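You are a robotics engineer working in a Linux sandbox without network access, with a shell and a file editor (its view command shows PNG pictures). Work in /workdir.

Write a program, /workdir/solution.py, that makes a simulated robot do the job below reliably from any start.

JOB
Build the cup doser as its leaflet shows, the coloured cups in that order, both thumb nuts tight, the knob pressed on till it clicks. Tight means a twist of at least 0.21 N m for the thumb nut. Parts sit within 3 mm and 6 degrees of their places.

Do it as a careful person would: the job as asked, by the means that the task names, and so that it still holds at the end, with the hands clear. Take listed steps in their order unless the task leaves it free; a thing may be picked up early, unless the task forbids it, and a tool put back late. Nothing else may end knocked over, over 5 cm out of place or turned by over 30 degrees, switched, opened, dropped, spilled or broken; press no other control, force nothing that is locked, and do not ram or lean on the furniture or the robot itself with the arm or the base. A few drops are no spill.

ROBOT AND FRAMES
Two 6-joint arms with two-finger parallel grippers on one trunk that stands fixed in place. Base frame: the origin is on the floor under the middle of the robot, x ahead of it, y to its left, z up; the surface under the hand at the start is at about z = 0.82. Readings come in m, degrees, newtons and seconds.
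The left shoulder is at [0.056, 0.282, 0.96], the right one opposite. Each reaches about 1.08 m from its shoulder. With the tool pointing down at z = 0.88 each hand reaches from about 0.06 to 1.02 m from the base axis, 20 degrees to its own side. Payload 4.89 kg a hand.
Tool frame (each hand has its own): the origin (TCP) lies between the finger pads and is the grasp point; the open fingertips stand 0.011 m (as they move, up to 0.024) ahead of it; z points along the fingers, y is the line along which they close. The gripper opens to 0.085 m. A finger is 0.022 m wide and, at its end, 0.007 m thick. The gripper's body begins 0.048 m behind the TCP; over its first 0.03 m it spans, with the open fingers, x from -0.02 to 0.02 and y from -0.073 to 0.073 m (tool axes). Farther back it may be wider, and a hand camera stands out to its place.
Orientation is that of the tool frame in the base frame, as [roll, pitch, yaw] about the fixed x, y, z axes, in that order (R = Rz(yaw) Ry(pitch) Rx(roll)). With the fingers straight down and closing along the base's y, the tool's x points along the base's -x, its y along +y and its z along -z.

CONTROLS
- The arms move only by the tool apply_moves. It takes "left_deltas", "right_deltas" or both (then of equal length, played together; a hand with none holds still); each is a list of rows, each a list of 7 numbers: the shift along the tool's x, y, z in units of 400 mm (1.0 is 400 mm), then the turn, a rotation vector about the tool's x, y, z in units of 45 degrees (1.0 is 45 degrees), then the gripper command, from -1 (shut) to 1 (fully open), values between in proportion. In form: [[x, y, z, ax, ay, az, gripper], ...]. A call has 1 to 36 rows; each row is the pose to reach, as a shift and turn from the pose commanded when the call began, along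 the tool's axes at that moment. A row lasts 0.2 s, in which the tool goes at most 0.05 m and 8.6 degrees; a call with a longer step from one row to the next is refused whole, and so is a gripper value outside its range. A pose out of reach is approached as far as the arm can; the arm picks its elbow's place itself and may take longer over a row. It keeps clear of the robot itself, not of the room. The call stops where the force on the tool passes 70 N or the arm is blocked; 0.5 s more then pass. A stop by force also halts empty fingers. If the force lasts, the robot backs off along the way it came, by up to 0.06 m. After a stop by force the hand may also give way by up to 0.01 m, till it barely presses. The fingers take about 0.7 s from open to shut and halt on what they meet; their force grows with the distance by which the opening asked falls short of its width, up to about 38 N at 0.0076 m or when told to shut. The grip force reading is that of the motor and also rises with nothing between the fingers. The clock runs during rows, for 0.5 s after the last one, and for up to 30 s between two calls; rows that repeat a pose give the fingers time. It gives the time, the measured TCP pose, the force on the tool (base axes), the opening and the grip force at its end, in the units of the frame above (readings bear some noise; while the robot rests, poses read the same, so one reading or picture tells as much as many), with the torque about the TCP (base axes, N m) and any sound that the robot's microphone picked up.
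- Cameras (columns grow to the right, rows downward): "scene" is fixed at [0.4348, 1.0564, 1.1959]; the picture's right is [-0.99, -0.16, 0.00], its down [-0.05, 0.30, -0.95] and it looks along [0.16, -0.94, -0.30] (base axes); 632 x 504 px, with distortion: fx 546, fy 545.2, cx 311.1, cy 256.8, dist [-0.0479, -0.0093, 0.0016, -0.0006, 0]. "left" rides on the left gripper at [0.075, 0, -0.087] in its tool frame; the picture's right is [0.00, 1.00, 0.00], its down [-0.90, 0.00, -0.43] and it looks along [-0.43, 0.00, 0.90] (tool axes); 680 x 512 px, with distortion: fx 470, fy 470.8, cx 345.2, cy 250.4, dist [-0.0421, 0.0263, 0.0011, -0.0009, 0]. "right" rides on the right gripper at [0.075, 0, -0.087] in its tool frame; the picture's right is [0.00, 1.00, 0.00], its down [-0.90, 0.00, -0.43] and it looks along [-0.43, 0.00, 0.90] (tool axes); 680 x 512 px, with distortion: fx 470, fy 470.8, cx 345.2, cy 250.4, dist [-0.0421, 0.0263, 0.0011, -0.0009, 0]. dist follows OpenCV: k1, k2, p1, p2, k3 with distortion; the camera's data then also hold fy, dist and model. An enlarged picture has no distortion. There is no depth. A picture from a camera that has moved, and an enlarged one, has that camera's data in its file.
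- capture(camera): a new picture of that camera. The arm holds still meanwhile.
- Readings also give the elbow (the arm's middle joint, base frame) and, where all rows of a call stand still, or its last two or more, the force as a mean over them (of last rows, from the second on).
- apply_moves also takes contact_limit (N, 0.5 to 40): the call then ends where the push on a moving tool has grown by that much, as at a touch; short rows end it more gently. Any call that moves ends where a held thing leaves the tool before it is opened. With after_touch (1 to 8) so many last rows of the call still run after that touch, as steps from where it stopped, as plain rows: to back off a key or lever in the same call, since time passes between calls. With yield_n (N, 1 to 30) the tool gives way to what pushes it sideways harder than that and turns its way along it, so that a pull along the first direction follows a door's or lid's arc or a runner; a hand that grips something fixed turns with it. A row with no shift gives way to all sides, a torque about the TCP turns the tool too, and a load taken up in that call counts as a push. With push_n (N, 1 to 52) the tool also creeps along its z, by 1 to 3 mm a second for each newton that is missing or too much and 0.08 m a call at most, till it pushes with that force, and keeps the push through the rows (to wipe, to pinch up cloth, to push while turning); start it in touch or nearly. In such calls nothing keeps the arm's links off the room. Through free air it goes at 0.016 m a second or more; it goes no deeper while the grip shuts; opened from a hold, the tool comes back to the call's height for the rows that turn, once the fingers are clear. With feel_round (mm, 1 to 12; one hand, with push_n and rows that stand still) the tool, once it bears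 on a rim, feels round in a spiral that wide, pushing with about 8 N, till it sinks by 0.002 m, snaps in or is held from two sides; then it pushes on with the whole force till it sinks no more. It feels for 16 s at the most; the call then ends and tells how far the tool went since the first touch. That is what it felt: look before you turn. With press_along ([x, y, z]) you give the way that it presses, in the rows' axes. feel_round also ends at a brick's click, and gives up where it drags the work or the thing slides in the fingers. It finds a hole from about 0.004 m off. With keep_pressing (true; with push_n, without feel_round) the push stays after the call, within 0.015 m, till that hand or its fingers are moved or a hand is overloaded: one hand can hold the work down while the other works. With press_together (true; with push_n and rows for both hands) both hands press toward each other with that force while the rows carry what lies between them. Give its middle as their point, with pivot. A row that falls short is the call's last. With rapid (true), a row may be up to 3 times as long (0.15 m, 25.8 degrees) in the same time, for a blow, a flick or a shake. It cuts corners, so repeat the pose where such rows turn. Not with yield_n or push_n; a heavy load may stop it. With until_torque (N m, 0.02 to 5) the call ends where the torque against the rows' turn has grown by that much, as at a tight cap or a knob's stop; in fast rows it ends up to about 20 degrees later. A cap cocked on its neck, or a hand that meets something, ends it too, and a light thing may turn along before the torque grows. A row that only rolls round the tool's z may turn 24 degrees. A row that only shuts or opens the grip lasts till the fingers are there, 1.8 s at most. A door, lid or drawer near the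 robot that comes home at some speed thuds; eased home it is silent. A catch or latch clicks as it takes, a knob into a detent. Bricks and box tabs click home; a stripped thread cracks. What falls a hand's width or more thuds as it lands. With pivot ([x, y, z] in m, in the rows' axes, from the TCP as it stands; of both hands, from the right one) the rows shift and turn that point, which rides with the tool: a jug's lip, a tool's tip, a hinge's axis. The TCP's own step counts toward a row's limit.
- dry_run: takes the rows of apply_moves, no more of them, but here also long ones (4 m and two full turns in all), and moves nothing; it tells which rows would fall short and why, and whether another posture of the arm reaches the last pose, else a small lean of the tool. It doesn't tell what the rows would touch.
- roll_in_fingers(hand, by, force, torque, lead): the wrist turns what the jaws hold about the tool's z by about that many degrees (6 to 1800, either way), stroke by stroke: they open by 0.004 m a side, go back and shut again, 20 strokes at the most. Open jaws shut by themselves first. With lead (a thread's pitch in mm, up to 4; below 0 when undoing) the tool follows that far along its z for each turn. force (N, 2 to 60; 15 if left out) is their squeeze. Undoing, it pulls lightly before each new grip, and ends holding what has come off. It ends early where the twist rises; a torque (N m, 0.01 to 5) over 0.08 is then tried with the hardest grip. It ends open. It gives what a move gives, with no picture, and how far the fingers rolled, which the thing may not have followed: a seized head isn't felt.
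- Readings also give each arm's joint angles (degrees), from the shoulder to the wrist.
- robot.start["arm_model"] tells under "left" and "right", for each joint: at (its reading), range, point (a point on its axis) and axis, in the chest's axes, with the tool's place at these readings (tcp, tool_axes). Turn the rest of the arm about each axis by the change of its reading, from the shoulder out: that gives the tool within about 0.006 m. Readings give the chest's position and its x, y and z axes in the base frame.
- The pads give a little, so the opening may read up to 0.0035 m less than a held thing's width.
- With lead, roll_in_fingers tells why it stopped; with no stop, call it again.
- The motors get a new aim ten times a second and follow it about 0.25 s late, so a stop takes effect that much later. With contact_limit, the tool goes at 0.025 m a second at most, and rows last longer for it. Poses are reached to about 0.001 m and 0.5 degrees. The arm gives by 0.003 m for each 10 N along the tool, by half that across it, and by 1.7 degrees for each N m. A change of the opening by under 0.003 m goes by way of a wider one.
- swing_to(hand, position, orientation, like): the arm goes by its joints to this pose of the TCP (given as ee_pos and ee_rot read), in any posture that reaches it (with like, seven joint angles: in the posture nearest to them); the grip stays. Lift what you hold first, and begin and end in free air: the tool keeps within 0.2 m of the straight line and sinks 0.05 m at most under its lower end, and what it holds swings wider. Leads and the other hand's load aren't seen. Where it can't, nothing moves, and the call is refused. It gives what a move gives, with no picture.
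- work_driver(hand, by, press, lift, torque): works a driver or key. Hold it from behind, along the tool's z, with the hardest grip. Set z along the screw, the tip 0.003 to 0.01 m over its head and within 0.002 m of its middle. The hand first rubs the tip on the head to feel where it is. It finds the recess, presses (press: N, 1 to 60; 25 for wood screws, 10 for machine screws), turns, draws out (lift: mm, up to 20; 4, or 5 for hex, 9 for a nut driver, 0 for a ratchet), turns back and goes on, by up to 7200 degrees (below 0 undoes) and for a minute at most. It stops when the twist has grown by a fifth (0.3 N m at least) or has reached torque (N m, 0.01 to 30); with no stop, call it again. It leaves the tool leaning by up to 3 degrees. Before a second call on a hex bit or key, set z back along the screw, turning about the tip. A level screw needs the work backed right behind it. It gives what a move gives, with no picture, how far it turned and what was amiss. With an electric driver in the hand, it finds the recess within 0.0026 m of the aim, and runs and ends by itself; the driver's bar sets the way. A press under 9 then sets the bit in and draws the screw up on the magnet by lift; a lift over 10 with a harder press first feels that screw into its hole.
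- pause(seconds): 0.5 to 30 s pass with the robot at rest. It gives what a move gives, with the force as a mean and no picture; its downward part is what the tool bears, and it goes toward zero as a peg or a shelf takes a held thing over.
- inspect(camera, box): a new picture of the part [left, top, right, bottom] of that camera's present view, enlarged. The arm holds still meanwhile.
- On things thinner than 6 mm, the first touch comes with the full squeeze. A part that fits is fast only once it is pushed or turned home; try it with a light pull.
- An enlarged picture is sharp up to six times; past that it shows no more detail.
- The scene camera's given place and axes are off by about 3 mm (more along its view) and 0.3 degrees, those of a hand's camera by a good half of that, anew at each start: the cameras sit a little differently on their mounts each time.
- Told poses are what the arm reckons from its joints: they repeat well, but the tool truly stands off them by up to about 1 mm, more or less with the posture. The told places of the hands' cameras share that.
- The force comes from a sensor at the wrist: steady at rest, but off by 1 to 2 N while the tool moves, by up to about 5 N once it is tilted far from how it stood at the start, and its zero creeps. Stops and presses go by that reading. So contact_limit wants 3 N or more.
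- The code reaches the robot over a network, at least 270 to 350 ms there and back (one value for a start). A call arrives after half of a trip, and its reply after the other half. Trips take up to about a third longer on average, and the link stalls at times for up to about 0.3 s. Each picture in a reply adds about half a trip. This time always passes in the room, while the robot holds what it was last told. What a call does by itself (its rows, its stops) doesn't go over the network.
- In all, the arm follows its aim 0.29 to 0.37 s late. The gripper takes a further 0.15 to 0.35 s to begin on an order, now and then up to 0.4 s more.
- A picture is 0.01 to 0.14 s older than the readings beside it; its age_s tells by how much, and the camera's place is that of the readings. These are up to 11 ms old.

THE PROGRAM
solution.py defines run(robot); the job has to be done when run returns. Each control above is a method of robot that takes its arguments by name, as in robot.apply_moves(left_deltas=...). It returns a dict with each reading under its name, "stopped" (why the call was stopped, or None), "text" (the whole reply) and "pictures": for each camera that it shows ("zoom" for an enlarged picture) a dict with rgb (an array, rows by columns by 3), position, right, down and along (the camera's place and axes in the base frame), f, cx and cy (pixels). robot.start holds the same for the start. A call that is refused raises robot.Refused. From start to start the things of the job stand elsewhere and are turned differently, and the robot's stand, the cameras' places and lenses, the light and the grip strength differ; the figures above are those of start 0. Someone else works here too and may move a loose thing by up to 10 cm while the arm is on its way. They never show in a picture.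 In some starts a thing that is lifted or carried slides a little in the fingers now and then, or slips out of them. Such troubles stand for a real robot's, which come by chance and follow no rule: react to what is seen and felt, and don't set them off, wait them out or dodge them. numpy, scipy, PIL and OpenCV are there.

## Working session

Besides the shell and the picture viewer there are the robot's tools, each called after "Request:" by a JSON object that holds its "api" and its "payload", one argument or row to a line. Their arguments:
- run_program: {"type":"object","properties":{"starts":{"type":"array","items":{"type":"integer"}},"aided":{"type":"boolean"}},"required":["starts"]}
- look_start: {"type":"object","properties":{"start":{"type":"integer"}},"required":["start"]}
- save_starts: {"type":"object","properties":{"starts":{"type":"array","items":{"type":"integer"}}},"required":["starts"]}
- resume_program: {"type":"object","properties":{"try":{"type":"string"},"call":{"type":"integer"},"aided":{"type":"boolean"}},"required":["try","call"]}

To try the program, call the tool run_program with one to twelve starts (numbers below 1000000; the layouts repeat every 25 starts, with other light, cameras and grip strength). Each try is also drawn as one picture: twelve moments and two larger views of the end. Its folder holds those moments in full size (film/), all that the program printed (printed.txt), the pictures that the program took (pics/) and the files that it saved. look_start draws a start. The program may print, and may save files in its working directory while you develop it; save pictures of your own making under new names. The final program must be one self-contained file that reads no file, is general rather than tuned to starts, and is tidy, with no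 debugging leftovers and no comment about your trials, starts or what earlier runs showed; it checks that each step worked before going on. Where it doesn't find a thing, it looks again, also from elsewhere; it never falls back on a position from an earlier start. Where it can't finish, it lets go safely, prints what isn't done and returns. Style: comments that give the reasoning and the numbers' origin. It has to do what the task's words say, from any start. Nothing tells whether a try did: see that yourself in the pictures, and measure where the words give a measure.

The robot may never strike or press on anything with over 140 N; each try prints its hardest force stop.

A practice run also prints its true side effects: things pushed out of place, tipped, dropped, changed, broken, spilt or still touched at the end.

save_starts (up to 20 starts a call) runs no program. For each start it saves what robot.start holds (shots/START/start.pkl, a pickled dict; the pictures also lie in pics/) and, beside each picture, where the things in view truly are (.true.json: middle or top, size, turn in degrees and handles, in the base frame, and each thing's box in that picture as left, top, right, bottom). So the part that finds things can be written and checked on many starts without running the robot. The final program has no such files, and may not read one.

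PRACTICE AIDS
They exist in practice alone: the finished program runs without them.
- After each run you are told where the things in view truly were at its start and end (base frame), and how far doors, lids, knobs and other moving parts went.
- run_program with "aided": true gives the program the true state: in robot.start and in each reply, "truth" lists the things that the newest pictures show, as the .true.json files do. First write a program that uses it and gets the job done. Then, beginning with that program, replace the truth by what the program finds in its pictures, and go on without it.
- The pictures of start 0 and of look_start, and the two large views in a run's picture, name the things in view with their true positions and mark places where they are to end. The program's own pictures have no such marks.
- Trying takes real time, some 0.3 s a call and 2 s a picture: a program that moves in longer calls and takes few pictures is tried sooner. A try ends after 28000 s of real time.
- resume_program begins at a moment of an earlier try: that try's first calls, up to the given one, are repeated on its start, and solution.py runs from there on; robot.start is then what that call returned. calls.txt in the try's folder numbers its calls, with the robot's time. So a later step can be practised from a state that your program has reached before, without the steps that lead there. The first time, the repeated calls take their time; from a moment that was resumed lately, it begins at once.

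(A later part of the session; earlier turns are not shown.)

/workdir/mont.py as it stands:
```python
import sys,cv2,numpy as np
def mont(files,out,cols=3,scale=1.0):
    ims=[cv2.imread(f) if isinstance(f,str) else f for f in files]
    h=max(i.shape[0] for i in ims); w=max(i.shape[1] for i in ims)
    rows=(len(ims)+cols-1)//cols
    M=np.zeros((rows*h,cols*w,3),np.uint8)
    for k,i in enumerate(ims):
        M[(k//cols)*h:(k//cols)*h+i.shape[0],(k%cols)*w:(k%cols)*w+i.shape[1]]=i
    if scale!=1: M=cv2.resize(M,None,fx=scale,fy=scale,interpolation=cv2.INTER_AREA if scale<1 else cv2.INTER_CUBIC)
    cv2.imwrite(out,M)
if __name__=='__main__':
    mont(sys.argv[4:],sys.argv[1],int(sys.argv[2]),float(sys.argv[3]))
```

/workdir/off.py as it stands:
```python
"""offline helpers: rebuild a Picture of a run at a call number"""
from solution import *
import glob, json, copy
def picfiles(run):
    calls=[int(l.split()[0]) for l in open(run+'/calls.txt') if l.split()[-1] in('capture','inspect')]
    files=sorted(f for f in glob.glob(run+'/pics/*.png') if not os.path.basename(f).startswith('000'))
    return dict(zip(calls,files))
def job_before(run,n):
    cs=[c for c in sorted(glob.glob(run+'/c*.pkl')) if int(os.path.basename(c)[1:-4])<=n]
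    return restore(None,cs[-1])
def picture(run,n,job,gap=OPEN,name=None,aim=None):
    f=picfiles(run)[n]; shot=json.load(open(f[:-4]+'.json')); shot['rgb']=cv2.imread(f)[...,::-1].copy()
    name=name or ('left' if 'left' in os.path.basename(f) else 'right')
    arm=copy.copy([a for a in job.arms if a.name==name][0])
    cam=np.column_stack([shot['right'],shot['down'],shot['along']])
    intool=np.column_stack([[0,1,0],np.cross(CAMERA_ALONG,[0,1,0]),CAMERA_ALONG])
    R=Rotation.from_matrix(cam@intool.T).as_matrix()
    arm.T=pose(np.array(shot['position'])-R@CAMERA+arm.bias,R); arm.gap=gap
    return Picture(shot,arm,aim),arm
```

Request:
{"api": "run_program", "payload": {
  "starts": [150,153,154,157,159,160,162,166,168,170,171,173],
  "aided": true
}}

```text
start 150: the program ran to its end; ended at 1239 s after 457 calls; force stops 0; side effects: none; picture: runs/031_start150/film.png
truly, at the start (base frame, m): cup wheel middle [0.696, 0.415, 0.845], turned -90.0 degrees; green dose cup middle [0.626, -0.109, 0.85], turned -90.0 degrees; yellow dose cup middle [0.728, -0.28, 0.84], turned -93.0 degrees; red dose cup middle [0.555, -0.158, 0.85], turned 176.0 degrees; green dose cup middle [0.562, -0.079, 0.85], turned 101.0 degrees; yellow dose cup middle [0.687, -0.164, 0.85], turned 177.0 degrees; red dose cup middle [0.798, -0.103, 0.834], turned 92.0 degrees; blue bridge middle [0.746, 0.19, 0.846], turned -90.0 degrees; feed throat middle [0.825, -0.012, 0.852], turned 90.0 degrees; black spacer middle [0.832, 0.443, 0.846], turned 77.0 degrees; black spacer middle [0.574, 0.442, 0.855], turned -62.0 degrees; thumb nut middle [0.679, -0.101, 0.838], turned 13.0 degrees; thumb nut middle [0.57, 0.002, 0.838], turned 83.0 degrees; spindle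 knob middle [0.836, 0.489, 0.831], turned 39.0 degrees; doser base middle [0.62, 0.19, 0.875], turned -90.0 degrees; doser kit board middle [0.658, 0.19, 0.835], turned -90.0 degrees
truly, at the end (base frame, m): cup wheel middle [0.62, 0.19, 0.879], turned -89.0 degrees; green dose cup middle [0.62, 0.141, 0.866], turned -126.0 degrees; yellow dose cup middle [0.662, 0.166, 0.866], turned -96.0 degrees; red dose cup middle [0.579, 0.165, 0.866], turned 170.0 degrees; green dose cup middle [0.619, 0.238, 0.866], turned 61.0 degrees; yellow dose cup middle [0.578, 0.213, 0.866], turned 175.0 degrees; red dose cup middle [0.661, 0.215, 0.866], turned 179.0 degrees; blue bridge middle [0.707, 0.19, 0.859], turned -88.0 degrees; feed throat middle [0.825, -0.012, 0.852], turned 90.0 degrees; black spacer middle [0.62, 0.085, 0.871], turned 59.0 degrees; black spacer middle [0.62, 0.295, 0.871], turned -57.0 degrees; thumb nut middle [0.679, -0.101, 0.838], turned 13.0 degrees; thumb nut middle [0.57, 0.002, 0.838], turned 83.0 degrees; spindle knob middle [0.836, 0.489, 0.831], turned 39.0 degrees; check scale tare button middle [0.549, -0.635, 0.839], slid to -0.0 (shut 0.0, open 0.002)
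truly, parts that move: reset button slides from 0 (shut) to 4 (open) mm: -0 at the start, -0 to -0 on the way, -0 at the end; gauge plunger slides from 0 (shut) to 45 (open) mm: -0 at the start, -0 to -0 on the way, -0 at the end; check scale tare button slides from 0 (shut) to 2 (open) mm: -0 at the start, -0 to -0 on the way, -0 at the end
[55] Trying again: the collar slipped out of the fingers
[71] Trying again: the wheel slipped out of the fingers
[273] Trying again: the spacer slipped out of the fingers
[289] Trying again: the spacer slipped out of the fingers
[327] Trying again: the bridge slipped out of the fingers
[456] Stopped: the bridge is not to be found ['bridge', 'thumb nut', 'thumb nut', 'knob', 'feed throat']

start 153: the program ran to its end; ended at 1785 s after 587 calls; force stops 0; side effects: none; picture: runs/031_start153/film.png
truly, at the start (base frame, m): brass collar middle [0.839, 0.515, 0.834], turned 91.0 degrees; cup wheel middle [0.746, 0.315, 0.845], turned -90.0 degrees; green dose cup middle [0.866, -0.198, 0.84], turned 140.0 degrees; yellow dose cup middle [0.616, -0.296, 0.85], turned -79.0 degrees; red dose cup middle [0.763, -0.205, 0.85], turned -102.0 degrees; green dose cup middle [0.676, -0.222, 0.85], turned 81.0 degrees; yellow dose cup middle [0.852, -0.033, 0.84], turned 118.0 degrees; red dose cup middle [0.686, -0.337, 0.85], turned 65.0 degrees; blue bridge middle [0.796, 0.09, 0.846], turned -90.0 degrees; feed throat middle [0.853, -0.252, 0.84], turned -23.0 degrees; black spacer middle [0.695, 0.481, 0.855], turned -56.0 degrees; black spacer middle [0.85, 0.46, 0.846], turned 138.0 degrees; thumb nut middle [0.711, -0.077, 0.838], turned 106.0 degrees; thumb nut middle [0.875, -0.11, 0.828],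 turned -177.0 degrees; spindle knob middle [0.745, 0.557, 0.831], turned -90.0 degrees; doser base middle [0.67, 0.09, 0.875], turned -90.0 degrees
truly, at the end (base frame, m): cup wheel middle [0.67, 0.089, 0.879], turned -89.0 degrees; green dose cup middle [0.671, 0.041, 0.866], turned 38.0 degrees; yellow dose cup middle [0.711, 0.066, 0.866], turned -72.0 degrees; red dose cup middle [0.71, 0.114, 0.866], turned -103.0 degrees; green dose cup middle [0.67, 0.137, 0.866], turned 22.0 degrees; yellow dose cup middle [0.628, 0.112, 0.866], turned -137.0 degrees; red dose cup middle [0.628, 0.064, 0.866], turned 66.0 degrees; blue bridge middle [0.669, 0.089, 0.901], turned -90.0 degrees; feed throat middle [0.668, 0.041, 0.921], turned 87.0 degrees; black spacer middle [0.67, 0.194, 0.871], turned -62.0 degrees; black spacer middle [0.67, -0.016, 0.871], turned 137.0 degrees; thumb nut middle [0.67, 0.194, 0.913], turned 93.0 degrees; thumb nut middle [0.669, -0.016, 0.913], turned -123.0 degrees; spindle knob middle [0.67, 0.089, 0.917], turned -130.0 degrees
truly, parts that move: reset button slides from 0 (shut) to 4 (open) mm: -0 at the start, -0 to -0 on the way, -0 at the end; outfeed guard slides from 0 (shut) to 380 (open) mm: 0 at the start, 0 to 0 on the way, 0 at the end; emergency stop button slides from 0 (shut) to 8 (open) mm: 0 at the start, 0 to 0 on the way, 0 at the end; gauge plunger slides from 0 (shut) to 45 (open) mm: -0 at the start, -0 to -0 on the way, -0 at the end
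[71] Trying again: the wheel has moved
[134] Trying again: the green cup slipped out of the fingers
[157] Trying again: the yellow cup slipped out of the fingers
[394] Trying again: the thumb nut slipped out of the fingers
[514] Trying again: the knob slipped out of the fingers
[555] Trying again: the feed throat slipped out of the fingers
[586] Done.

start 154: the program ran to its end; ended at 1119 s after 469 calls; force stops 0; side effects: cd spacer0 on the floor; picture: runs/031_start154/film.png
truly, at the start (base frame, m): brass collar middle [0.674, 0.367, 0.839], turned -10.0 degrees; cup wheel middle [0.746, 0.215, 0.845], turned -90.0 degrees; green dose cup middle [0.671, -0.461, 0.84], turned 155.0 degrees; yellow dose cup middle [0.6, -0.426, 0.85], turned -32.0 degrees; red dose cup middle [0.825, -0.166, 0.85], turned -43.0 degrees; green dose cup middle [0.853, -0.252, 0.84], turned -123.0 degrees; yellow dose cup middle [0.727, -0.502, 0.84], turned -30.0 degrees; red dose cup middle [0.795, -0.248, 0.85], turned -19.0 degrees; blue bridge middle [0.796, -0.01, 0.846], turned -90.0 degrees; feed throat middle [0.763, -0.337, 0.862], turned 139.0 degrees; black spacer middle [0.646, 0.431, 0.846], turned -51.0 degrees; black spacer middle [0.604, 0.301, 0.855], turned 78.0 degrees; thumb nut middle [0.842, -0.424, 0.828], turned -179.0 degrees; thumb nut middle [0.855, -0.351, 0.828], turned -104.0 degrees; spindle knob middle [0.613, 0.38, 0.841], turned -169.0 degrees; gauge plunger middle [0.9, -0.55, 1.096], slid to -0.0 (shut 0.0, open 0.045)
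truly, at the end (base frame, m): cup wheel middle [0.67, -0.01, 0.879], turned -90.0 degrees; green dose cup middle [0.67, -0.058, 0.866], turned 58.0 degrees; yellow dose cup middle [0.628, 0.015, 0.866], turned -34.0 degrees; red dose cup middle [0.712, 0.014, 0.866], turned -31.0 degrees; green dose cup middle [0.671, 0.038, 0.866], turned -162.0 degrees; yellow dose cup middle [0.712, -0.033, 0.866], turned 53.0 degrees; red dose cup middle [0.629, -0.033, 0.866], turned -21.0 degrees; blue bridge middle [0.796, -0.01, 0.846], turned -90.0 degrees; feed throat middle [0.763, -0.337, 0.862], turned 139.0 degrees; black spacer middle [0.692, 0.259, 0.01], turned -145.0 degrees; black spacer middle [0.671, 0.095, 0.871], turned 70.0 degrees; thumb nut middle [0.842, -0.424, 0.828], turned -179.0 degrees; thumb nut middle [0.855, -0.351, 0.828], turned -104.0 degrees; spindle knob middle [0.613, 0.38, 0.841], turned -169.0 degrees
truly, parts that move: gauge plunger slides from 0 (shut) to 45 (open) mm: -0 at the start, -0 to -0 on the way, -0 at the end; reset button slides from 0 (shut) to 4 (open) mm: -0 at the start, -0 to -0 on the way, -0 at the end; check scale tare button slides from 0 (shut) to 2 (open) mm: -0 at the start, -0 to -0 on the way, -0 at the end
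[98] Trying again: the red cup slipped out of the fingers
[179] Trying again: the green cup slipped out of the fingers
[300] Trying again: the spacer slipped out of the fingers
[468] Stopped: the spacer is not to be found ['spacer', 'bridge', 'thumb nut', 'thumb nut', 'knob', 'feed throat']

start 157: the program ran to its end; ended at 1413 s after 494 calls; force stops 0; side effects: none; picture: runs/031_start157/film.png
truly, at the start (base frame, m): brass collar middle [0.579, 0.341, 0.839], turned 165.0 degrees; cup wheel middle [0.696, 0.315, 0.845], turned -90.0 degrees; green dose cup middle [0.833, -0.175, 0.84], turned -112.0 degrees; yellow dose cup middle [0.812, 0.029, 0.84], turned -174.0 degrees; red dose cup middle [0.574, -0.335, 0.85], turned 178.0 degrees; green dose cup middle [0.678, -0.183, 0.85], turned 74.0 degrees; yellow dose cup middle [0.819, -0.093, 0.84], turned 58.0 degrees; red dose cup middle [0.759, -0.364, 0.84], turned 1.0 degrees; blue bridge middle [0.746, 0.09, 0.846], turned -90.0 degrees; feed throat middle [0.68, -0.256, 0.862], turned 149.0 degrees; black spacer middle [0.778, 0.532, 0.846], turned -14.0 degrees; black spacer middle [0.828, 0.424, 0.846], turned -45.0 degrees; thumb nut middle [0.564, -0.08, 0.838], turned 105.0 degrees; thumb nut middle [0.654, -0.094, 0.838], turned 111.0 degrees; spindle knob middle [0.574, 0.481, 0.841], turned 148.0 degrees; doser base middle [0.62, 0.09, 0.875], turned -90.0 degrees
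truly, at the end (base frame, m): cup wheel middle [0.62, 0.09, 0.879], turned -89.0 degrees; green dose cup middle [0.62, 0.043, 0.866], turned -152.0 degrees; yellow dose cup middle [0.577, 0.114, 0.866], turned -178.0 degrees; red dose cup middle [0.661, 0.115, 0.866], turned 176.0 degrees; green dose cup middle [0.619, 0.139, 0.866], turned 76.0 degrees; yellow dose cup middle [0.661, 0.067, 0.866], turned 55.0 degrees; red dose cup middle [0.579, 0.065, 0.866], turned 3.0 degrees; blue bridge middle [0.62, 0.09, 0.901], turned -90.0 degrees; feed throat middle [0.621, 0.042, 0.921], turned 171.0 degrees; black spacer middle [0.62, -0.015, 0.871], turned -18.0 degrees; black spacer middle [0.62, 0.195, 0.871], turned -48.0 degrees; thumb nut middle [0.62, 0.195, 0.913], turned 86.0 degrees; thumb nut middle [0.62, -0.015, 0.913], turned 109.0 degrees; spindle knob middle [0.62, 0.09, 0.917], turned 145.0 degrees
truly, parts that move: reset button slides from 0 (shut) to 4 (open) mm: -0 at the start, -0 to -0 on the way, -0 at the end; outfeed guard slides from 0 (shut) to 380 (open) mm: 0 at the start, 0 to 0 on the way, 0 at the end; gauge plunger slides from 0 (shut) to 45 (open) mm: -0 at the start, -0 to -0 on the way, -0 at the end
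[57] Trying again: the collar slipped out of the fingers
[95] Trying again: the wheel slipped out of the fingers
[299] Trying again: the bridge slipped out of the fingers
[316] Trying again: the thumb nut slipped out of the fingers
[493] Done.

start 159: the program ran to its end; ended at 2084 s after 663 calls; force stops 0; side effects: none; picture: runs/031_start159/film.png
truly, at the start (base frame, m): brass collar middle [0.705, 0.539, 0.839], turned 34.0 degrees; cup wheel middle [0.796, 0.365, 0.845], turned -90.0 degrees; green dose cup middle [0.923, -0.163, 0.84], turned -119.0 degrees; yellow dose cup middle [0.735, -0.065, 0.85], turned -127.0 degrees; red dose cup middle [0.914, 0.194, 0.84], turned 112.0 degrees; green dose cup middle [0.709, -0.203, 0.85], turned -48.0 degrees; yellow dose cup middle [0.795, -0.334, 0.84], turned -15.0 degrees; red dose cup middle [0.72, -0.325, 0.84], turned 41.0 degrees; blue bridge middle [0.846, 0.14, 0.846], turned -90.0 degrees; feed throat middle [0.755, -0.259, 0.851], turned -73.0 degrees; black spacer middle [0.678, 0.411, 0.855], turned 42.0 degrees; black spacer middle [0.825, 0.549, 0.855], turned 28.0 degrees; thumb nut middle [0.885, -0.244, 0.832], turned 65.0 degrees; thumb nut middle [0.893, -0.056, 0.828], turned -61.0 degrees; spindle knob middle [0.921, 0.446, 0.831], turned -9.0 degrees; doser base middle [0.72, 0.14, 0.875], turned -90.0 degrees
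truly, at the end (base frame, m): cup wheel middle [0.719, 0.14, 0.879], turned -89.0 degrees; green dose cup middle [0.719, 0.092, 0.866], turned -31.0 degrees; yellow dose cup middle [0.678, 0.164, 0.866], turned -129.0 degrees; red dose cup middle [0.76, 0.164, 0.866], turned -43.0 degrees; green dose cup middle [0.719, 0.187, 0.866], turned -47.0 degrees; yellow dose cup middle [0.761, 0.116, 0.866], turned -11.0 degrees; red dose cup middle [0.679, 0.116, 0.866], turned 0.0 degrees; blue bridge middle [0.719, 0.14, 0.901], turned -90.0 degrees; feed throat middle [0.719, 0.091, 0.921], turned -4.0 degrees; black spacer middle [0.72, 0.245, 0.871], turned 40.0 degrees; black spacer middle [0.719, 0.035, 0.871], turned 27.0 degrees; thumb nut middle [0.719, 0.035, 0.913], turned 178.0 degrees; thumb nut middle [0.72, 0.245, 0.913], turned 136.0 degrees; spindle knob middle [0.72, 0.14, 0.917], turned 10.0 degrees
truly, parts that move: reset button slides from 0 (shut) to 4 (open) mm: -0 at the start, -0 to -0 on the way, -0 at the end; gauge plunger slides from 0 (shut) to 45 (open) mm: -0 at the start, -0 to -0 on the way, -0 at the end; outfeed guard slides from 0 (shut) to 380 (open) mm: 0 at the start, 0 to 0 on the way, 0 at the end; emergency stop button slides from 0 (shut) to 8 (open) mm: 0 at the start, 0 to 0 on the way, 0 at the end
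[75] Trying again: the wheel slipped out of the fingers
[113] Trying again: the red cup slipped out of the fingers
[131] Trying again: the red cup slipped out of the fingers
[263] Trying again: the green cup slipped out of the fingers
[379] Trying again: the bridge slipped out of the fingers
[419] Trying again: the thumb nut slipped out of the fingers
[437] Trying again: the thumb nut slipped out of the fingers
[506] Trying again: no free way for the right hand
[511] Trying again: no free way for the right hand
[589] Trying again: the knob slipped out of the fingers
[630] Trying again: the feed throat slipped out of the fingers
[662] Done.

start 160: the program ran to its end; ended at 2370 s after 744 calls; force stops 0; side effects: cd knob on the floor; picture: runs/031_start160/film.png
truly, at the start (base frame, m): brass collar middle [0.617, 0.417, 0.839], turned 93.0 degrees; cup wheel middle [0.746, 0.365, 0.845], turned -90.0 degrees; green dose cup middle [0.856, -0.052, 0.84], turned 66.0 degrees; yellow dose cup middle [0.729, -0.266, 0.85], turned 33.0 degrees; red dose cup middle [0.598, -0.032, 0.85], turned -151.0 degrees; green dose cup middle [0.863, 0.132, 0.84], turned 148.0 degrees; yellow dose cup middle [0.753, -0.168, 0.85], turned 112.0 degrees; red dose cup middle [0.847, -0.113, 0.84], turned 149.0 degrees; blue bridge middle [0.796, 0.14, 0.846], turned -90.0 degrees; feed throat middle [0.843, -0.251, 0.852], turned 134.0 degrees; black spacer middle [0.791, 0.485, 0.855], turned -47.0 degrees; black spacer middle [0.665, 0.555, 0.855], turned 80.0 degrees; thumb nut middle [0.728, -0.094, 0.838], turned -121.0 degrees; thumb nut middle [0.652, -0.316, 0.828], turned 118.0 degrees; spindle knob middle [0.601, 0.365, 0.841], turned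 109.0 degrees; doser base middle [0.67, 0.14, 0.875], turned -90.0 degrees
truly, at the end (base frame, m): cup wheel middle [0.67, 0.14, 0.879], turned -90.0 degrees; green dose cup middle [0.67, 0.092, 0.866], turned 31.0 degrees; yellow dose cup middle [0.712, 0.116, 0.866], turned 31.0 degrees; red dose cup middle [0.712, 0.165, 0.866], turned -149.0 degrees; yellow dose cup middle [0.629, 0.165, 0.866], turned 114.0 degrees; red dose cup middle [0.629, 0.116, 0.866], turned 151.0 degrees; blue bridge middle [0.67, 0.139, 0.901], turned -90.0 degrees; feed throat middle [0.843, -0.251, 0.852], turned 134.0 degrees; black spacer middle [0.67, 0.245, 0.871], turned -50.0 degrees; black spacer middle [0.67, 0.035, 0.871], turned 178.0 degrees; thumb nut middle [0.67, 0.245, 0.913], turned -139.0 degrees; thumb nut middle [0.67, 0.035, 0.913], turned -123.0 degrees; spindle knob middle [0.644, 0.114, 0.011], turned 16.0 degrees
truly, parts that move: reset button slides from 0 (shut) to 4 (open) mm: -0 at the start, -0 to -0 on the way, -0 at the end; gauge plunger slides from 0 (shut) to 45 (open) mm: -0 at the start, -0 to -0 on the way, -0 at the end; outfeed guard slides from 0 (shut) to 380 (open) mm: 0 at the start, 0 to 0 on the way, 0 at the end; emergency stop button slides from 0 (shut) to 8 (open) mm: 0 at the start, 0 to 0 on the way, 0 at the end
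[55] Trying again: the collar slipped out of the fingers
[129] Trying again: the green cup has moved
[152] Trying again: the green cup slipped out of the fingers
[254] Trying again: the yellow cup slipped out of the fingers
[317] Trying again: the spacer slipped out of the fingers
[373] Trying again: the bridge slipped out of the fingers
[467] Trying again: the thumb nut slipped out of the fingers
[743] Stopped: the knob is not to be found ['knob', 'feed throat']

start 162: the program ran to its end; ended at 1773 s after 603 calls; force stops 0; side effects: none; picture: runs/031_start162/film.png
truly, at the start (base frame, m): brass collar middle [0.507, 0.346, 0.839], turned 93.0 degrees; cup wheel middle [0.646, 0.315, 0.845], turned -90.0 degrees; green dose cup middle [0.522, -0.225, 0.85], turned 98.0 degrees; yellow dose cup middle [0.592, -0.162, 0.85], turned -90.0 degrees; red dose cup middle [0.641, -0.225, 0.85], turned -4.0 degrees; green dose cup middle [0.544, -0.383, 0.834], turned 161.0 degrees; yellow dose cup middle [0.768, -0.165, 0.84], turned 163.0 degrees; red dose cup middle [0.756, -0.237, 0.84], turned 118.0 degrees; blue bridge middle [0.696, 0.09, 0.846], turned -90.0 degrees; feed throat middle [0.712, -0.351, 0.852], turned 87.0 degrees; black spacer middle [0.513, 0.514, 0.855], turned 10.0 degrees; black spacer middle [0.738, 0.528, 0.846], turned -92.0 degrees; thumb nut middle [0.601, -0.375, 0.828], turned -53.0 degrees; thumb nut middle [0.574, -0.099, 0.838], turned -44.0 degrees; spindle knob middle [0.753, 0.426, 0.831], turned -75.0 degrees; gauge plunger middle [0.8, -0.45, 1.096], slid to -0.0 (shut 0.0, open 0.045)
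truly, at the end (base frame, m): cup wheel middle [0.57, 0.09, 0.879], turned -91.0 degrees; green dose cup middle [0.571, 0.138, 0.866], turned 68.0 degrees; yellow dose cup middle [0.529, 0.115, 0.866], turned -95.0 degrees; red dose cup middle [0.612, 0.114, 0.866], turned -1.0 degrees; green dose cup middle [0.569, 0.043, 0.866], turned 152.0 degrees; yellow dose cup middle [0.611, 0.066, 0.866], turned 166.0 degrees; red dose cup middle [0.528, 0.068, 0.866], turned 116.0 degrees; blue bridge middle [0.57, 0.089, 0.901], turned -90.0 degrees; feed throat middle [0.57, 0.042, 0.921], turned 116.0 degrees; black spacer middle [0.57, 0.195, 0.871], turned -6.0 degrees; black spacer middle [0.57, -0.015, 0.871], turned -96.0 degrees; thumb nut middle [0.57, -0.015, 0.913], turned 36.0 degrees; thumb nut middle [0.57, 0.195, 0.913], turned -30.0 degrees; spindle knob middle [0.57, 0.09, 0.917], turned -83.0 degrees; check scale tare button middle [0.499, -0.735, 0.839], slid to -0.0 (shut 0.0, open 0.002)
truly, parts that move: gauge plunger slides from 0 (shut) to 45 (open) mm: -0 at the start, -0 to -0 on the way, -0 at the end; reset button slides from 0 (shut) to 4 (open) mm: -0 at the start, -0 to -0 on the way, -0 at the end; outfeed guard slides from 0 (shut) to 380 (open) mm: 0 at the start, 0 to 0 on the way, 0 at the end; check scale tare button slides from 0 (shut) to 2 (open) mm: -0 at the start, -0 to -0 on the way, -0 at the end
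[57] Trying again: the collar slipped out of the fingers
[95] Trying again: the wheel slipped out of the fingers
[154] Trying again: the green cup slipped out of the fingers
[295] Trying again: the spacer slipped out of the fingers
[354] Trying again: the bridge slipped out of the fingers
[449] Trying again: the thumb nut slipped out of the fingers
[549] Trying again: the knob slipped out of the fingers
[572] Trying again: the feed throat slipped out of the fingers
[602] Done.

start 166: the program ran to its end; ended at 1831 s after 634 calls; force stops 0; side effects: none; picture: runs/031_start166/film.png
truly, at the start (base frame, m): brass collar middle [0.53, 0.355, 0.839], turned -90.0 degrees; cup wheel middle [0.646, 0.365, 0.845], turned -90.0 degrees; green dose cup middle [0.725, -0.087, 0.85], turned -146.0 degrees; yellow dose cup middle [0.758, 0.13, 0.84], turned -144.0 degrees; red dose cup middle [0.753, 0.046, 0.84], turned -15.0 degrees; green dose cup middle [0.537, -0.104, 0.85], turned 100.0 degrees; yellow dose cup middle [0.594, -0.313, 0.84], turned -2.0 degrees; red dose cup middle [0.628, -0.046, 0.85], turned -112.0 degrees; blue bridge middle [0.696, 0.14, 0.846], turned -90.0 degrees; feed throat middle [0.679, -0.194, 0.862], turned -24.0 degrees; black spacer middle [0.651, 0.592, 0.846], turned 80.0 degrees; black spacer middle [0.626, 0.489, 0.855], turned 17.0 degrees; thumb nut middle [0.536, -0.301, 0.83], turned 93.0 degrees; thumb nut middle [0.601, -0.171, 0.838], turned -23.0 degrees; spindle knob middle [0.74, 0.479, 0.831], turned -169.0 degrees; gauge plunger middle [0.8, -0.4, 1.096], slid to -0.0 (shut 0.0, open 0.045)
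truly, at the end (base frame, m): cup wheel middle [0.569, 0.14, 0.879], turned -90.0 degrees; green dose cup middle [0.569, 0.092, 0.866], turned 177.0 degrees; yellow dose cup middle [0.528, 0.164, 0.866], turned -141.0 degrees; red dose cup middle [0.61, 0.163, 0.866], turned -12.0 degrees; green dose cup middle [0.57, 0.187, 0.866], turned 62.0 degrees; yellow dose cup middle [0.61, 0.116, 0.866], turned 0.0 degrees; red dose cup middle [0.528, 0.116, 0.866], turned -110.0 degrees; blue bridge middle [0.569, 0.14, 0.901], turned -90.0 degrees; feed throat middle [0.57, 0.092, 0.921], turned -9.0 degrees; black spacer middle [0.57, 0.034, 0.871], turned 78.0 degrees; black spacer middle [0.569, 0.245, 0.871], turned -6.0 degrees; thumb nut middle [0.57, 0.035, 0.913], turned 72.0 degrees; thumb nut middle [0.57, 0.245, 0.913], turned 172.0 degrees; spindle knob middle [0.57, 0.14, 0.917], turned -67.0 degrees; check scale tare button middle [0.499, -0.685, 0.839], slid to -0.0 (shut 0.0, open 0.002)
truly, parts that move: gauge plunger slides from 0 (shut) to 45 (open) mm: -0 at the start, -0 to -0 on the way, -0 at the end; reset button slides from 0 (shut) to 4 (open) mm: -0 at the start, -0 to -0 on the way, -0 at the end; outfeed guard slides from 0 (shut) to 380 (open) mm: 0 at the start, 0 to 0 on the way, 0 at the end; emergency stop button slides from 0 (shut) to 8 (open) mm: 0 at the start, 0 to 0 on the way, 0 at the end; cycle button slides from 0 (shut) to 4 (open) mm: -0 at the start, -0 to -0 on the way, -0 at the end; check scale tare button slides from 0 (shut) to 2 (open) mm: -0 at the start, -0 to -0 on the way, -0 at the end
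[57] Trying again: the collar slipped out of the fingers
[215] Trying again: the fingers did not close on the yellow cup as they should
[263] Trying again: the spacer slipped out of the fingers
[321] Trying again: the bridge slipped out of the fingers
[338] Trying again: the fingers did not close on the bridge as they should
[382] Trying again: the thumb nut slipped out of the fingers
[490] Trying again: the thumb nut slipped out of the fingers
[564] Trying again: the knob slipped out of the fingers
[633] Done.

start 168: the program ran to its end; ended at 2133 s after 690 calls; force stops 0; side effects: none; picture: runs/031_start168/film.png
truly, at the start (base frame, m): brass collar middle [0.709, 0.487, 0.839], turned 172.0 degrees; cup wheel middle [0.796, 0.315, 0.845], turned -90.0 degrees; green dose cup middle [0.921, -0.176, 0.84], turned 100.0 degrees; yellow dose cup middle [0.81, -0.432, 0.84], turned 173.0 degrees; red dose cup middle [0.717, -0.218, 0.85], turned -150.0 degrees; green dose cup middle [0.645, -0.112, 0.85], turned -91.0 degrees; yellow dose cup middle [0.947, -0.29, 0.84], turned -11.0 degrees; red dose cup middle [0.712, -0.381, 0.84], turned -155.0 degrees; blue bridge middle [0.846, 0.09, 0.846], turned -90.0 degrees; feed throat middle [0.788, -0.249, 0.862], turned 169.0 degrees; black spacer middle [0.704, 0.427, 0.855], turned 99.0 degrees; black spacer middle [0.902, 0.171, 0.846], turned 19.0 degrees; thumb nut middle [0.855, -0.148, 0.838], turned -32.0 degrees; thumb nut middle [0.742, -0.316, 0.838], turned 6.0 degrees; spindle knob middle [0.913, 0.392, 0.831], turned 43.0 degrees; doser base middle [0.72, 0.09, 0.875], turned -90.0 degrees
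truly, at the end (base frame, m): cup wheel middle [0.719, 0.09, 0.879], turned -90.0 degrees; green dose cup middle [0.719, 0.042, 0.866], turned 120.0 degrees; yellow dose cup middle [0.76, 0.066, 0.866], turned -43.0 degrees; red dose cup middle [0.761, 0.114, 0.866], turned -151.0 degrees; green dose cup middle [0.72, 0.137, 0.866], turned -132.0 degrees; yellow dose cup middle [0.679, 0.113, 0.866], turned 147.0 degrees; red dose cup middle [0.678, 0.066, 0.866], turned -160.0 degrees; blue bridge middle [0.72, 0.089, 0.901], turned -90.0 degrees; feed throat middle [0.788, -0.249, 0.862], turned 169.0 degrees; black spacer middle [0.72, 0.194, 0.871], turned 14.0 degrees; thumb nut middle [0.72, 0.195, 0.913], turned -119.0 degrees; thumb nut middle [0.72, -0.015, 0.913], turned -28.0 degrees; spindle knob middle [0.748, 0.168, 0.858], turned -129.0 degrees
truly, parts that move: reset button slides from 0 (shut) to 4 (open) mm: -0 at the start, -0 to -0 on the way, -0 at the end; gauge plunger slides from 0 (shut) to 45 (open) mm: -0 at the start, -0 to -0 on the way, -0 at the end; emergency stop button slides from 0 (shut) to 8 (open) mm: 0 at the start, 0 to 0 on the way, 0 at the end; cycle button slides from 0 (shut) to 4 (open) mm: -0 at the start, -0 to -0 on the way, -0 at the end; outfeed guard slides from 0 (shut) to 380 (open) mm: 0 at the start, 0 to 0 on the way, 0 at the end
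[354] Trying again: the thumb nut slipped out of the fingers
[371] Trying again: the fingers did not close on the thumb nut as they should
[384] Trying again: the thumb nut slipped out of the fingers
[547] Trying again: the knob slipped out of the fingers
[689] Stopped: the knob is not to be found ['knob', 'feed throat']

start 170: the program ran to its end; ended at 1875 s after 580 calls; force stops 0; side effects: none; picture: runs/031_start170/film.png
truly, at the start (base frame, m): brass collar middle [0.935, 0.442, 0.829], turned 87.0 degrees; cup wheel middle [0.796, 0.365, 0.845], turned -90.0 degrees; green dose cup middle [0.748, -0.172, 0.85], turned -165.0 degrees; yellow dose cup middle [0.892, -0.024, 0.84], turned 87.0 degrees; red dose cup middle [0.915, 0.21, 0.84], turned 115.0 degrees; green dose cup middle [0.746, -0.107, 0.85], turned 108.0 degrees; yellow dose cup middle [0.659, -0.266, 0.85], turned -83.0 degrees; red dose cup middle [0.907, -0.137, 0.84], turned -174.0 degrees; blue bridge middle [0.846, 0.14, 0.846], turned -90.0 degrees; feed throat middle [0.804, -0.278, 0.862], turned 30.0 degrees; black spacer middle [0.734, 0.547, 0.855], turned 12.0 degrees; black spacer middle [0.902, 0.152, 0.846], turned 43.0 degrees; thumb nut middle [0.652, -0.122, 0.838], turned 107.0 degrees; thumb nut middle [0.803, -0.098, 0.838], turned 1.0 degrees; spindle knob middle [0.691, 0.458, 0.841], turned -179.0 degrees; doser base middle [0.72, 0.14, 0.875], turned -90.0 degrees
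truly, at the end (base frame, m): cup wheel middle [0.72, 0.141, 0.879], turned -92.0 degrees; green dose cup middle [0.718, 0.093, 0.866], turned 150.0 degrees; yellow dose cup middle [0.68, 0.166, 0.866], turned 86.0 degrees; red dose cup middle [0.762, 0.164, 0.866], turned 79.0 degrees; green dose cup middle [0.722, 0.188, 0.866], turned 64.0 degrees; yellow dose cup middle [0.761, 0.115, 0.866], turned -84.0 degrees; red dose cup middle [0.678, 0.118, 0.866], turned -180.0 degrees; blue bridge middle [0.72, 0.141, 0.901], turned -90.0 degrees; feed throat middle [0.72, 0.093, 0.921], turned -61.0 degrees; black spacer middle [0.719, 0.035, 0.871], turned 20.0 degrees; black spacer middle [0.72, 0.245, 0.871], turned -45.0 degrees; thumb nut middle [0.72, 0.035, 0.913], turned 80.0 degrees; thumb nut middle [0.72, 0.245, 0.913], turned -1.0 degrees; spindle knob middle [0.72, 0.14, 0.917], turned 175.0 degrees
truly, parts that move: reset button slides from 0 (shut) to 4 (open) mm: -0 at the start, -0 to -0 on the way, -0 at the end; gauge plunger slides from 0 (shut) to 45 (open) mm: -0 at the start, -0 to -0 on the way, -0 at the end; emergency stop button slides from 0 (shut) to 8 (open) mm: 0 at the start, 0 to 0 on the way, 0 at the end
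[217] Trying again: the spacer slipped out of the fingers
[271] Trying again: the spacer slipped out of the fingers
[331] Trying again: the thumb nut slipped out of the fingers
[461] Trying again: the knob slipped out of the fingers
[532] Trying again: the feed throat slipped out of the fingers
[579] Done.

start 171: the program ran to its end; ended at 1454 s after 480 calls; force stops 0; side effects: none; picture: runs/031_start171/film.png
truly, at the start (base frame, m): brass collar middle [0.885, 0.324, 0.835], turned -150.0 degrees; cup wheel middle [0.796, 0.215, 0.845], turned -90.0 degrees; green dose cup middle [0.744, -0.204, 0.85], turned 122.0 degrees; yellow dose cup middle [0.677, -0.179, 0.85], turned 52.0 degrees; red dose cup middle [0.929, -0.297, 0.84], turned -142.0 degrees; green dose cup middle [0.66, -0.368, 0.85], turned 129.0 degrees; yellow dose cup middle [0.814, -0.319, 0.85], turned 17.0 degrees; red dose cup middle [0.758, -0.301, 0.85], turned -111.0 degrees; blue bridge middle [0.846, -0.01, 0.846], turned -90.0 degrees; feed throat middle [0.913, -0.384, 0.84], turned 103.0 degrees; black spacer middle [0.648, 0.351, 0.855], turned -94.0 degrees; black spacer middle [0.82, 0.434, 0.846], turned -177.0 degrees; thumb nut middle [0.68, -0.439, 0.838], turned -154.0 degrees; thumb nut middle [0.78, -0.4, 0.838], turned 165.0 degrees; spindle knob middle [0.745, 0.37, 0.841], turned 150.0 degrees; doser base middle [0.72, -0.01, 0.875], turned -90.0 degrees
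truly, at the end (base frame, m): cup wheel middle [0.72, -0.01, 0.879], turned -90.0 degrees; green dose cup middle [0.72, 0.037, 0.866], turned 82.0 degrees; yellow dose cup middle [0.678, 0.014, 0.866], turned 40.0 degrees; red dose cup middle [0.679, -0.034, 0.866], turned -146.0 degrees; green dose cup middle [0.72, -0.058, 0.866], turned 85.0 degrees; yellow dose cup middle [0.761, -0.034, 0.866], turned 15.0 degrees; red dose cup middle [0.761, 0.015, 0.866], turned -73.0 degrees; blue bridge middle [0.72, -0.011, 0.901], turned -90.0 degrees; feed throat middle [0.719, -0.06, 0.921], turned 45.0 degrees; black spacer middle [0.72, 0.095, 0.871], turned -91.0 degrees; black spacer middle [0.72, -0.115, 0.871], turned -175.0 degrees; thumb nut middle [0.72, -0.115, 0.913], turned -171.0 degrees; thumb nut middle [0.72, 0.095, 0.913], turned 149.0 degrees; spindle knob middle [0.72, -0.01, 0.917], turned 150.0 degrees
truly, parts that move: reset button slides from 0 (shut) to 4 (open) mm: -0 at the start, -0 to -0 on the way, -0 at the end; gauge plunger slides from 0 (shut) to 45 (open) mm: -0 at the start, -0 to -0 on the way, -0 at the end; emergency stop button slides from 0 (shut) to 8 (open) mm: 0 at the start, 0 to 0 on the way, 0 at the end; cycle button slides from 0 (shut) to 4 (open) mm: -0 at the start, -0 to -0 on the way, -0 at the end
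[77] Trying again: the wheel slipped out of the fingers
[113] Trying again: the fingers did not close on the red cup as they should
[438] Trying again: no free way for the right hand
[479] Done.

start 173: the program ran to its end; ended at 1933 s after 624 calls; force stops 0; side effects: none; picture: runs/031_start173/film.png
truly, at the start (base frame, m): brass collar middle [0.774, 0.21, 0.829], turned -71.0 degrees; cup wheel middle [0.668, 0.395, 0.845], turned 87.0 degrees; green dose cup middle [0.602, -0.153, 0.85], turned 52.0 degrees; yellow dose cup middle [0.754, -0.001, 0.834], turned -59.0 degrees; red dose cup middle [0.567, -0.331, 0.84], turned 77.0 degrees; green dose cup middle [0.702, -0.135, 0.85], turned -169.0 degrees; yellow dose cup middle [0.715, -0.078, 0.85], turned -118.0 degrees; red dose cup middle [0.696, -0.227, 0.85], turned -59.0 degrees; blue bridge middle [0.696, 0.14, 0.846], turned -90.0 degrees; feed throat middle [0.578, -0.22, 0.862], turned 106.0 degrees; black spacer middle [0.636, 0.532, 0.855], turned 37.0 degrees; black spacer middle [0.55, 0.43, 0.855], turned 13.0 degrees; thumb nut middle [0.615, -0.301, 0.83], turned -174.0 degrees; thumb nut middle [0.512, -0.299, 0.833], turned -172.0 degrees; spindle knob middle [0.764, 0.523, 0.831], turned -12.0 degrees; doser base middle [0.57, 0.14, 0.875], turned -90.0 degrees
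truly, at the end (base frame, m): cup wheel middle [0.57, 0.141, 0.879], turned 91.0 degrees; green dose cup middle [0.569, 0.189, 0.866], turned -23.0 degrees; yellow dose cup middle [0.528, 0.164, 0.866], turned -159.0 degrees; red dose cup middle [0.529, 0.117, 0.866], turned 77.0 degrees; green dose cup middle [0.572, 0.093, 0.866], turned -153.0 degrees; yellow dose cup middle [0.612, 0.118, 0.866], turned -115.0 degrees; red dose cup middle [0.613, 0.165, 0.866], turned -85.0 degrees; blue bridge middle [0.57, 0.14, 0.901], turned -90.0 degrees; feed throat middle [0.57, 0.092, 0.921], turned 129.0 degrees; black spacer middle [0.571, 0.035, 0.871], turned -79.0 degrees; black spacer middle [0.571, 0.245, 0.871], turned 10.0 degrees; thumb nut middle [0.57, 0.035, 0.913], turned 84.0 degrees; thumb nut middle [0.57, 0.245, 0.913], turned -100.0 degrees; spindle knob middle [0.57, 0.14, 0.917], turned -178.0 degrees; check scale tare button middle [0.499, -0.685, 0.839], slid to -0.0 (shut 0.0, open 0.002)
truly, parts that move: reset button slides from 0 (shut) to 4 (open) mm: -0 at the start, -0 to -0 on the way, -0 at the end; gauge plunger slides from 0 (shut) to 45 (open) mm: -0 at the start, -0 to -0 on the way, -0 at the end; outfeed guard slides from 0 (shut) to 380 (open) mm: 0 at the start, 0 to 0 on the way, 0 at the end; check scale tare button slides from 0 (shut) to 2 (open) mm: -0 at the start, -0 to -0 on the way, -0 at the end
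[57] Trying again: the collar slipped out of the fingers
[96] Trying again: the wheel slipped out of the fingers
[135] Trying again: the red cup slipped out of the fingers
[368] Trying again: the spacer slipped out of the fingers
[407] Trying again: the bridge slipped out of the fingers
[614] Trying again: the feed throat slipped out of the fingers
[623] Done.
```

```bash
cd /workdir && for s in 150 168; do echo "=== $s $(grep -m1 tuned runs/031_start$s/log.txt)"; n=$(grep -n "DROP" runs/031_start$s/log.txt | tail -1 | cut -d: -f1); tail -n +$n runs/031_start$s/log.txt | grep -v "stock .* 0\.[01][0-9] " | cut -c1-150 | head -14; done; for s in 159 171 166 168; do echo "== $s"; grep -B5 -A3 "no free way\|did not close" runs/031_start$s/log.txt | grep -v stock | cut -c1-150; done
```

```text
=== 150 [11] tuned 0.72 [0.6196 0.1906 0.8476]
[326] DROP bridge 5 [ 88.  -1. 120.]
[327] TRUTH {'name': 'blue bridge', 'centre': [0.707, 0.19, 0.859], 'yaw': -88.0, 'tilt': 52, 'foot_top_z': [0.837, 0.88]}
[327] ## Trying again: the bridge slipped out of the fingers
[335] stock bridge 0.31 [0.711 0.193 0.873] 4
[339] close bridge score 0.23 lean 2 [0.7115 0.1905 0.8714]
[345] stock bridge 0.31 [0.711 0.191 0.863] 11
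[349] close bridge score 0.25 lean 18 [0.7095 0.1909 0.864 ]
[400] stock bridge 0.35 [0.712 0.191 0.865] 4
[405] close bridge score 0.22 lean 6 [0.7094 0.1907 0.8643]
[456] stock bridge 0.24 [0.707 0.191 0.851] 29
[456] ## Stopped: the bridge is not to be found ['bridge', 'thumb nut', 'thumb nut', 'knob', 'feed throat']
[456] ===== stopped t=1204 cpu=344
[457] end t=1238 cpu=345 rss=377
=== 168 [11] tuned 0.73 [0.719  0.0901 0.8487]
[546] DROP knob 11 [ 72. 114. 125.]
[547] TRUTH {'name': 'spindle knob', 'centre': [0.748, 0.168, 0.858], 'yaw': -129.0, 'tilt': 172, 'foot_top_z': [0.845, 0.871]}
[547] ## Trying again: the knob slipped out of the fingers
[558] close knob score 0.00 lean 84 [0.7366 0.1789 0.8892]
[589] stock knob 0.76 [0.747 0.169 0.859] 176
[613] stock knob 0.83 [0.747 0.168 0.86 ] 172
[639] stock knob 0.75 [0.749 0.169 0.86 ] 172
[665] stock knob 0.80 [0.747 0.169 0.859] 175
[689] stock knob 0.81 [0.747 0.168 0.86 ] 172
[689] ## Stopped: the knob is not to be found ['knob', 'feed throat']
[689] ===== stopped t=2102 cpu=486
[690] end t=2132 cpu=486 rss=380
== 159
[482] check thumb nut share 0.86 [0.5 0.4 0.2] lean 0.5
[498] twists [ 0.    0.    0.06  0.09  0.14  0.13  0.13  0.15  0.15  0.11 -0.03 -0.07  0.27  0.34] 33.0 
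[500] ===== thumb nut t=1473 cpu=354
[505] close thumb nut score 0.64 lean 45 [ 0.8848 -0.2435  0.8335]
[505] shift thumb nut right tilt 40 cost 9.9 [165.  -3.  14.] [-30.  40.   0.] to [ 0.737 -0.045  0.831] lean 0
[506] ## Trying again: no free way for the right hand
[510] close thumb nut score 0.68 lean 44 [ 0.8852 -0.2436  0.8332]
[510] shift thumb nut right tilt 40 cost 10.4 [166.  -2.  14.] [-30.  40.   0.] to [ 0.737 -0.045  0.831] lean 0
[511] ## Trying again: no free way for the right hand
[515] close thumb nut score 0.71 lean 45 [ 0.8851 -0.2437  0.8333]
[515] shift thumb nut right tilt 60 cost 11.8 [-170.   16.  -15.] [-50.  60.   0.] to [ 0.737 -0.045  0.831] lean 0
[517] hover share 0.71 [-1.1 -1.  -0. ]
== 171
[103] ===== red cup t=280 cpu=153
[108] close red cup score 0.85 lean 0 [ 0.7576 -0.3002  0.8518]
[108] plan right tilt 0 cost 4.2 [ 3. -0. -0.] [ 0. -0.  0.]
[110] hover share 0.81 [ 0.3 -0.3  0.1]
[113] grip gap 0.0 of 31.0 miss [0.4 0.1 0.4] [-0.8 -0.5  0.7] 32.8
[113] ## Trying again: the fingers did not close on the red cup as they should
[118] close red cup score 0.00 lean 0 [ 0.7571 -0.2998  0.8526]
--
[429] check knob share 0.70 [0.6 0.  1.1] lean 0.2
[432] check knob share 0.83 [ 0.7 -0.2  0.5] lean 0.1
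[432] ===== feed throat t=1324 cpu=205
[437] close feed throat score 0.60 lean 70 [ 0.9125 -0.3834  0.8422]
[437] shift feed throat right tilt 70 cost 7.2 [167.   1.  19.] [-50.  70.   0.] to [ 0.736 -0.227  0.832] lean 0
[438] ## Trying again: no free way for the right hand
[442] close feed throat score 0.57 lean 70 [ 0.9125 -0.3834  0.8419]
[442] shift feed throat right tilt -70 cost 5.3 [-7.  0. -0.] [-150.   -1.    0.] to [ 0.762 -0.212  0.841] lean 69
[444] hover share 0.58 [-0.  -0.1  0.3]
== 166
[205] ===== yellow cup t=490 cpu=151
[210] close yellow cup score 0.92 lean 1 [ 0.5932 -0.3121  0.8432]
[210] plan right tilt 0 cost 3.7 [ 0. -0. -1.] [-0. -0.  0.]
[212] hover share 0.88 [ 0.3 -0.2  0. ]
[215] grip gap 0.0 of 31.0 miss [0.4 0.7 0.5] [ 0.5 -0.6  0.3] 20.3
[215] ## Trying again: the fingers did not close on the yellow cup as they should
[220] close yellow cup score 0.00 lean 77 [ 0.6064 -0.3053  0.8466]
--
[333] close bridge score 0.77 lean 0 [0.6743 0.1409 0.8483]
[333] plan left tilt 0 cost 9.1 [-90.  -0.   0.] [-90.  -0.   0.]
[335] hover share 0.95 [-0.1 -0.5  0.2]
[338] STOP stopped in row 3 (left hand): the held thing left the tool; the commanded pose is now the measured one
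[338] grip gap 0.0 of 42.0 miss [-0.7 -0.6  1.4] [0.  0.6 0.5] 30.8
[338] ## Trying again: the fingers did not close on the bridge as they should
[343] close bridge score 0.25 lean 1 [0.676  0.1408 0.8482]
[353] close bridge score 0.79 lean 0 [0.6794 0.1409 0.8482]
== 168
[365] close thumb nut score 0.66 lean 178 [ 0.7662 -0.0182  0.857 ]
[365] shift thumb nut left tilt -180 cost 8.4 [-1.  2.  1.] [20.  0. -0.] to [0.738 0.276 0.849] lean 180
[368] hover share 0.74 [ 0.4 -0.3 -0. ]
[371] grip gap 17.3 of 29.4 miss [ 0.  -0.7  3.5] [0.6 0.7 7.8] 26.0
[371] ## Trying again: the fingers did not close on the thumb nut as they should
[377] close thumb nut score 0.69 lean 178 [ 0.7663 -0.0186  0.8568]
[377] shift thumb nut left tilt -180 cost 8.8 [-2.  2.  1.] [20.  0. -0.] to [0.738 0.276 0.849] lean 180
[379] hover share 0.73 [-0.1 -0.2 -0. ]
```

```bash
cd /workdir && grep -n "^\[55[0-9]\] stock" runs/031_start168/log.txt | head -3; python3 - <<'E'
from off import *
from mont import mont
pf=picfiles('runs/031_start168'); fs=[f for n,f in pf.items() if 548<n<556][:1]
pg=picfiles('runs/031_start150'); gs=[f for n,f in pg.items() if 335<n<340]
mont(['runs/031_start168/o558a.jpg','runs/031_start168/o558b.jpg']+[cv2.imread(f)[::-1,::-1] for f in fs+gs],'/tmp/a.jpg',3,0.7)
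E
```

```text
284:[554] stock knob 0.61 [0.748 0.17  0.86 ] 175
285:[554] stock knob 0.03 [0.657 0.205 0.836] 93
286:[554] stock knob 0.00 [0.657 0.146 0.836] 0
```

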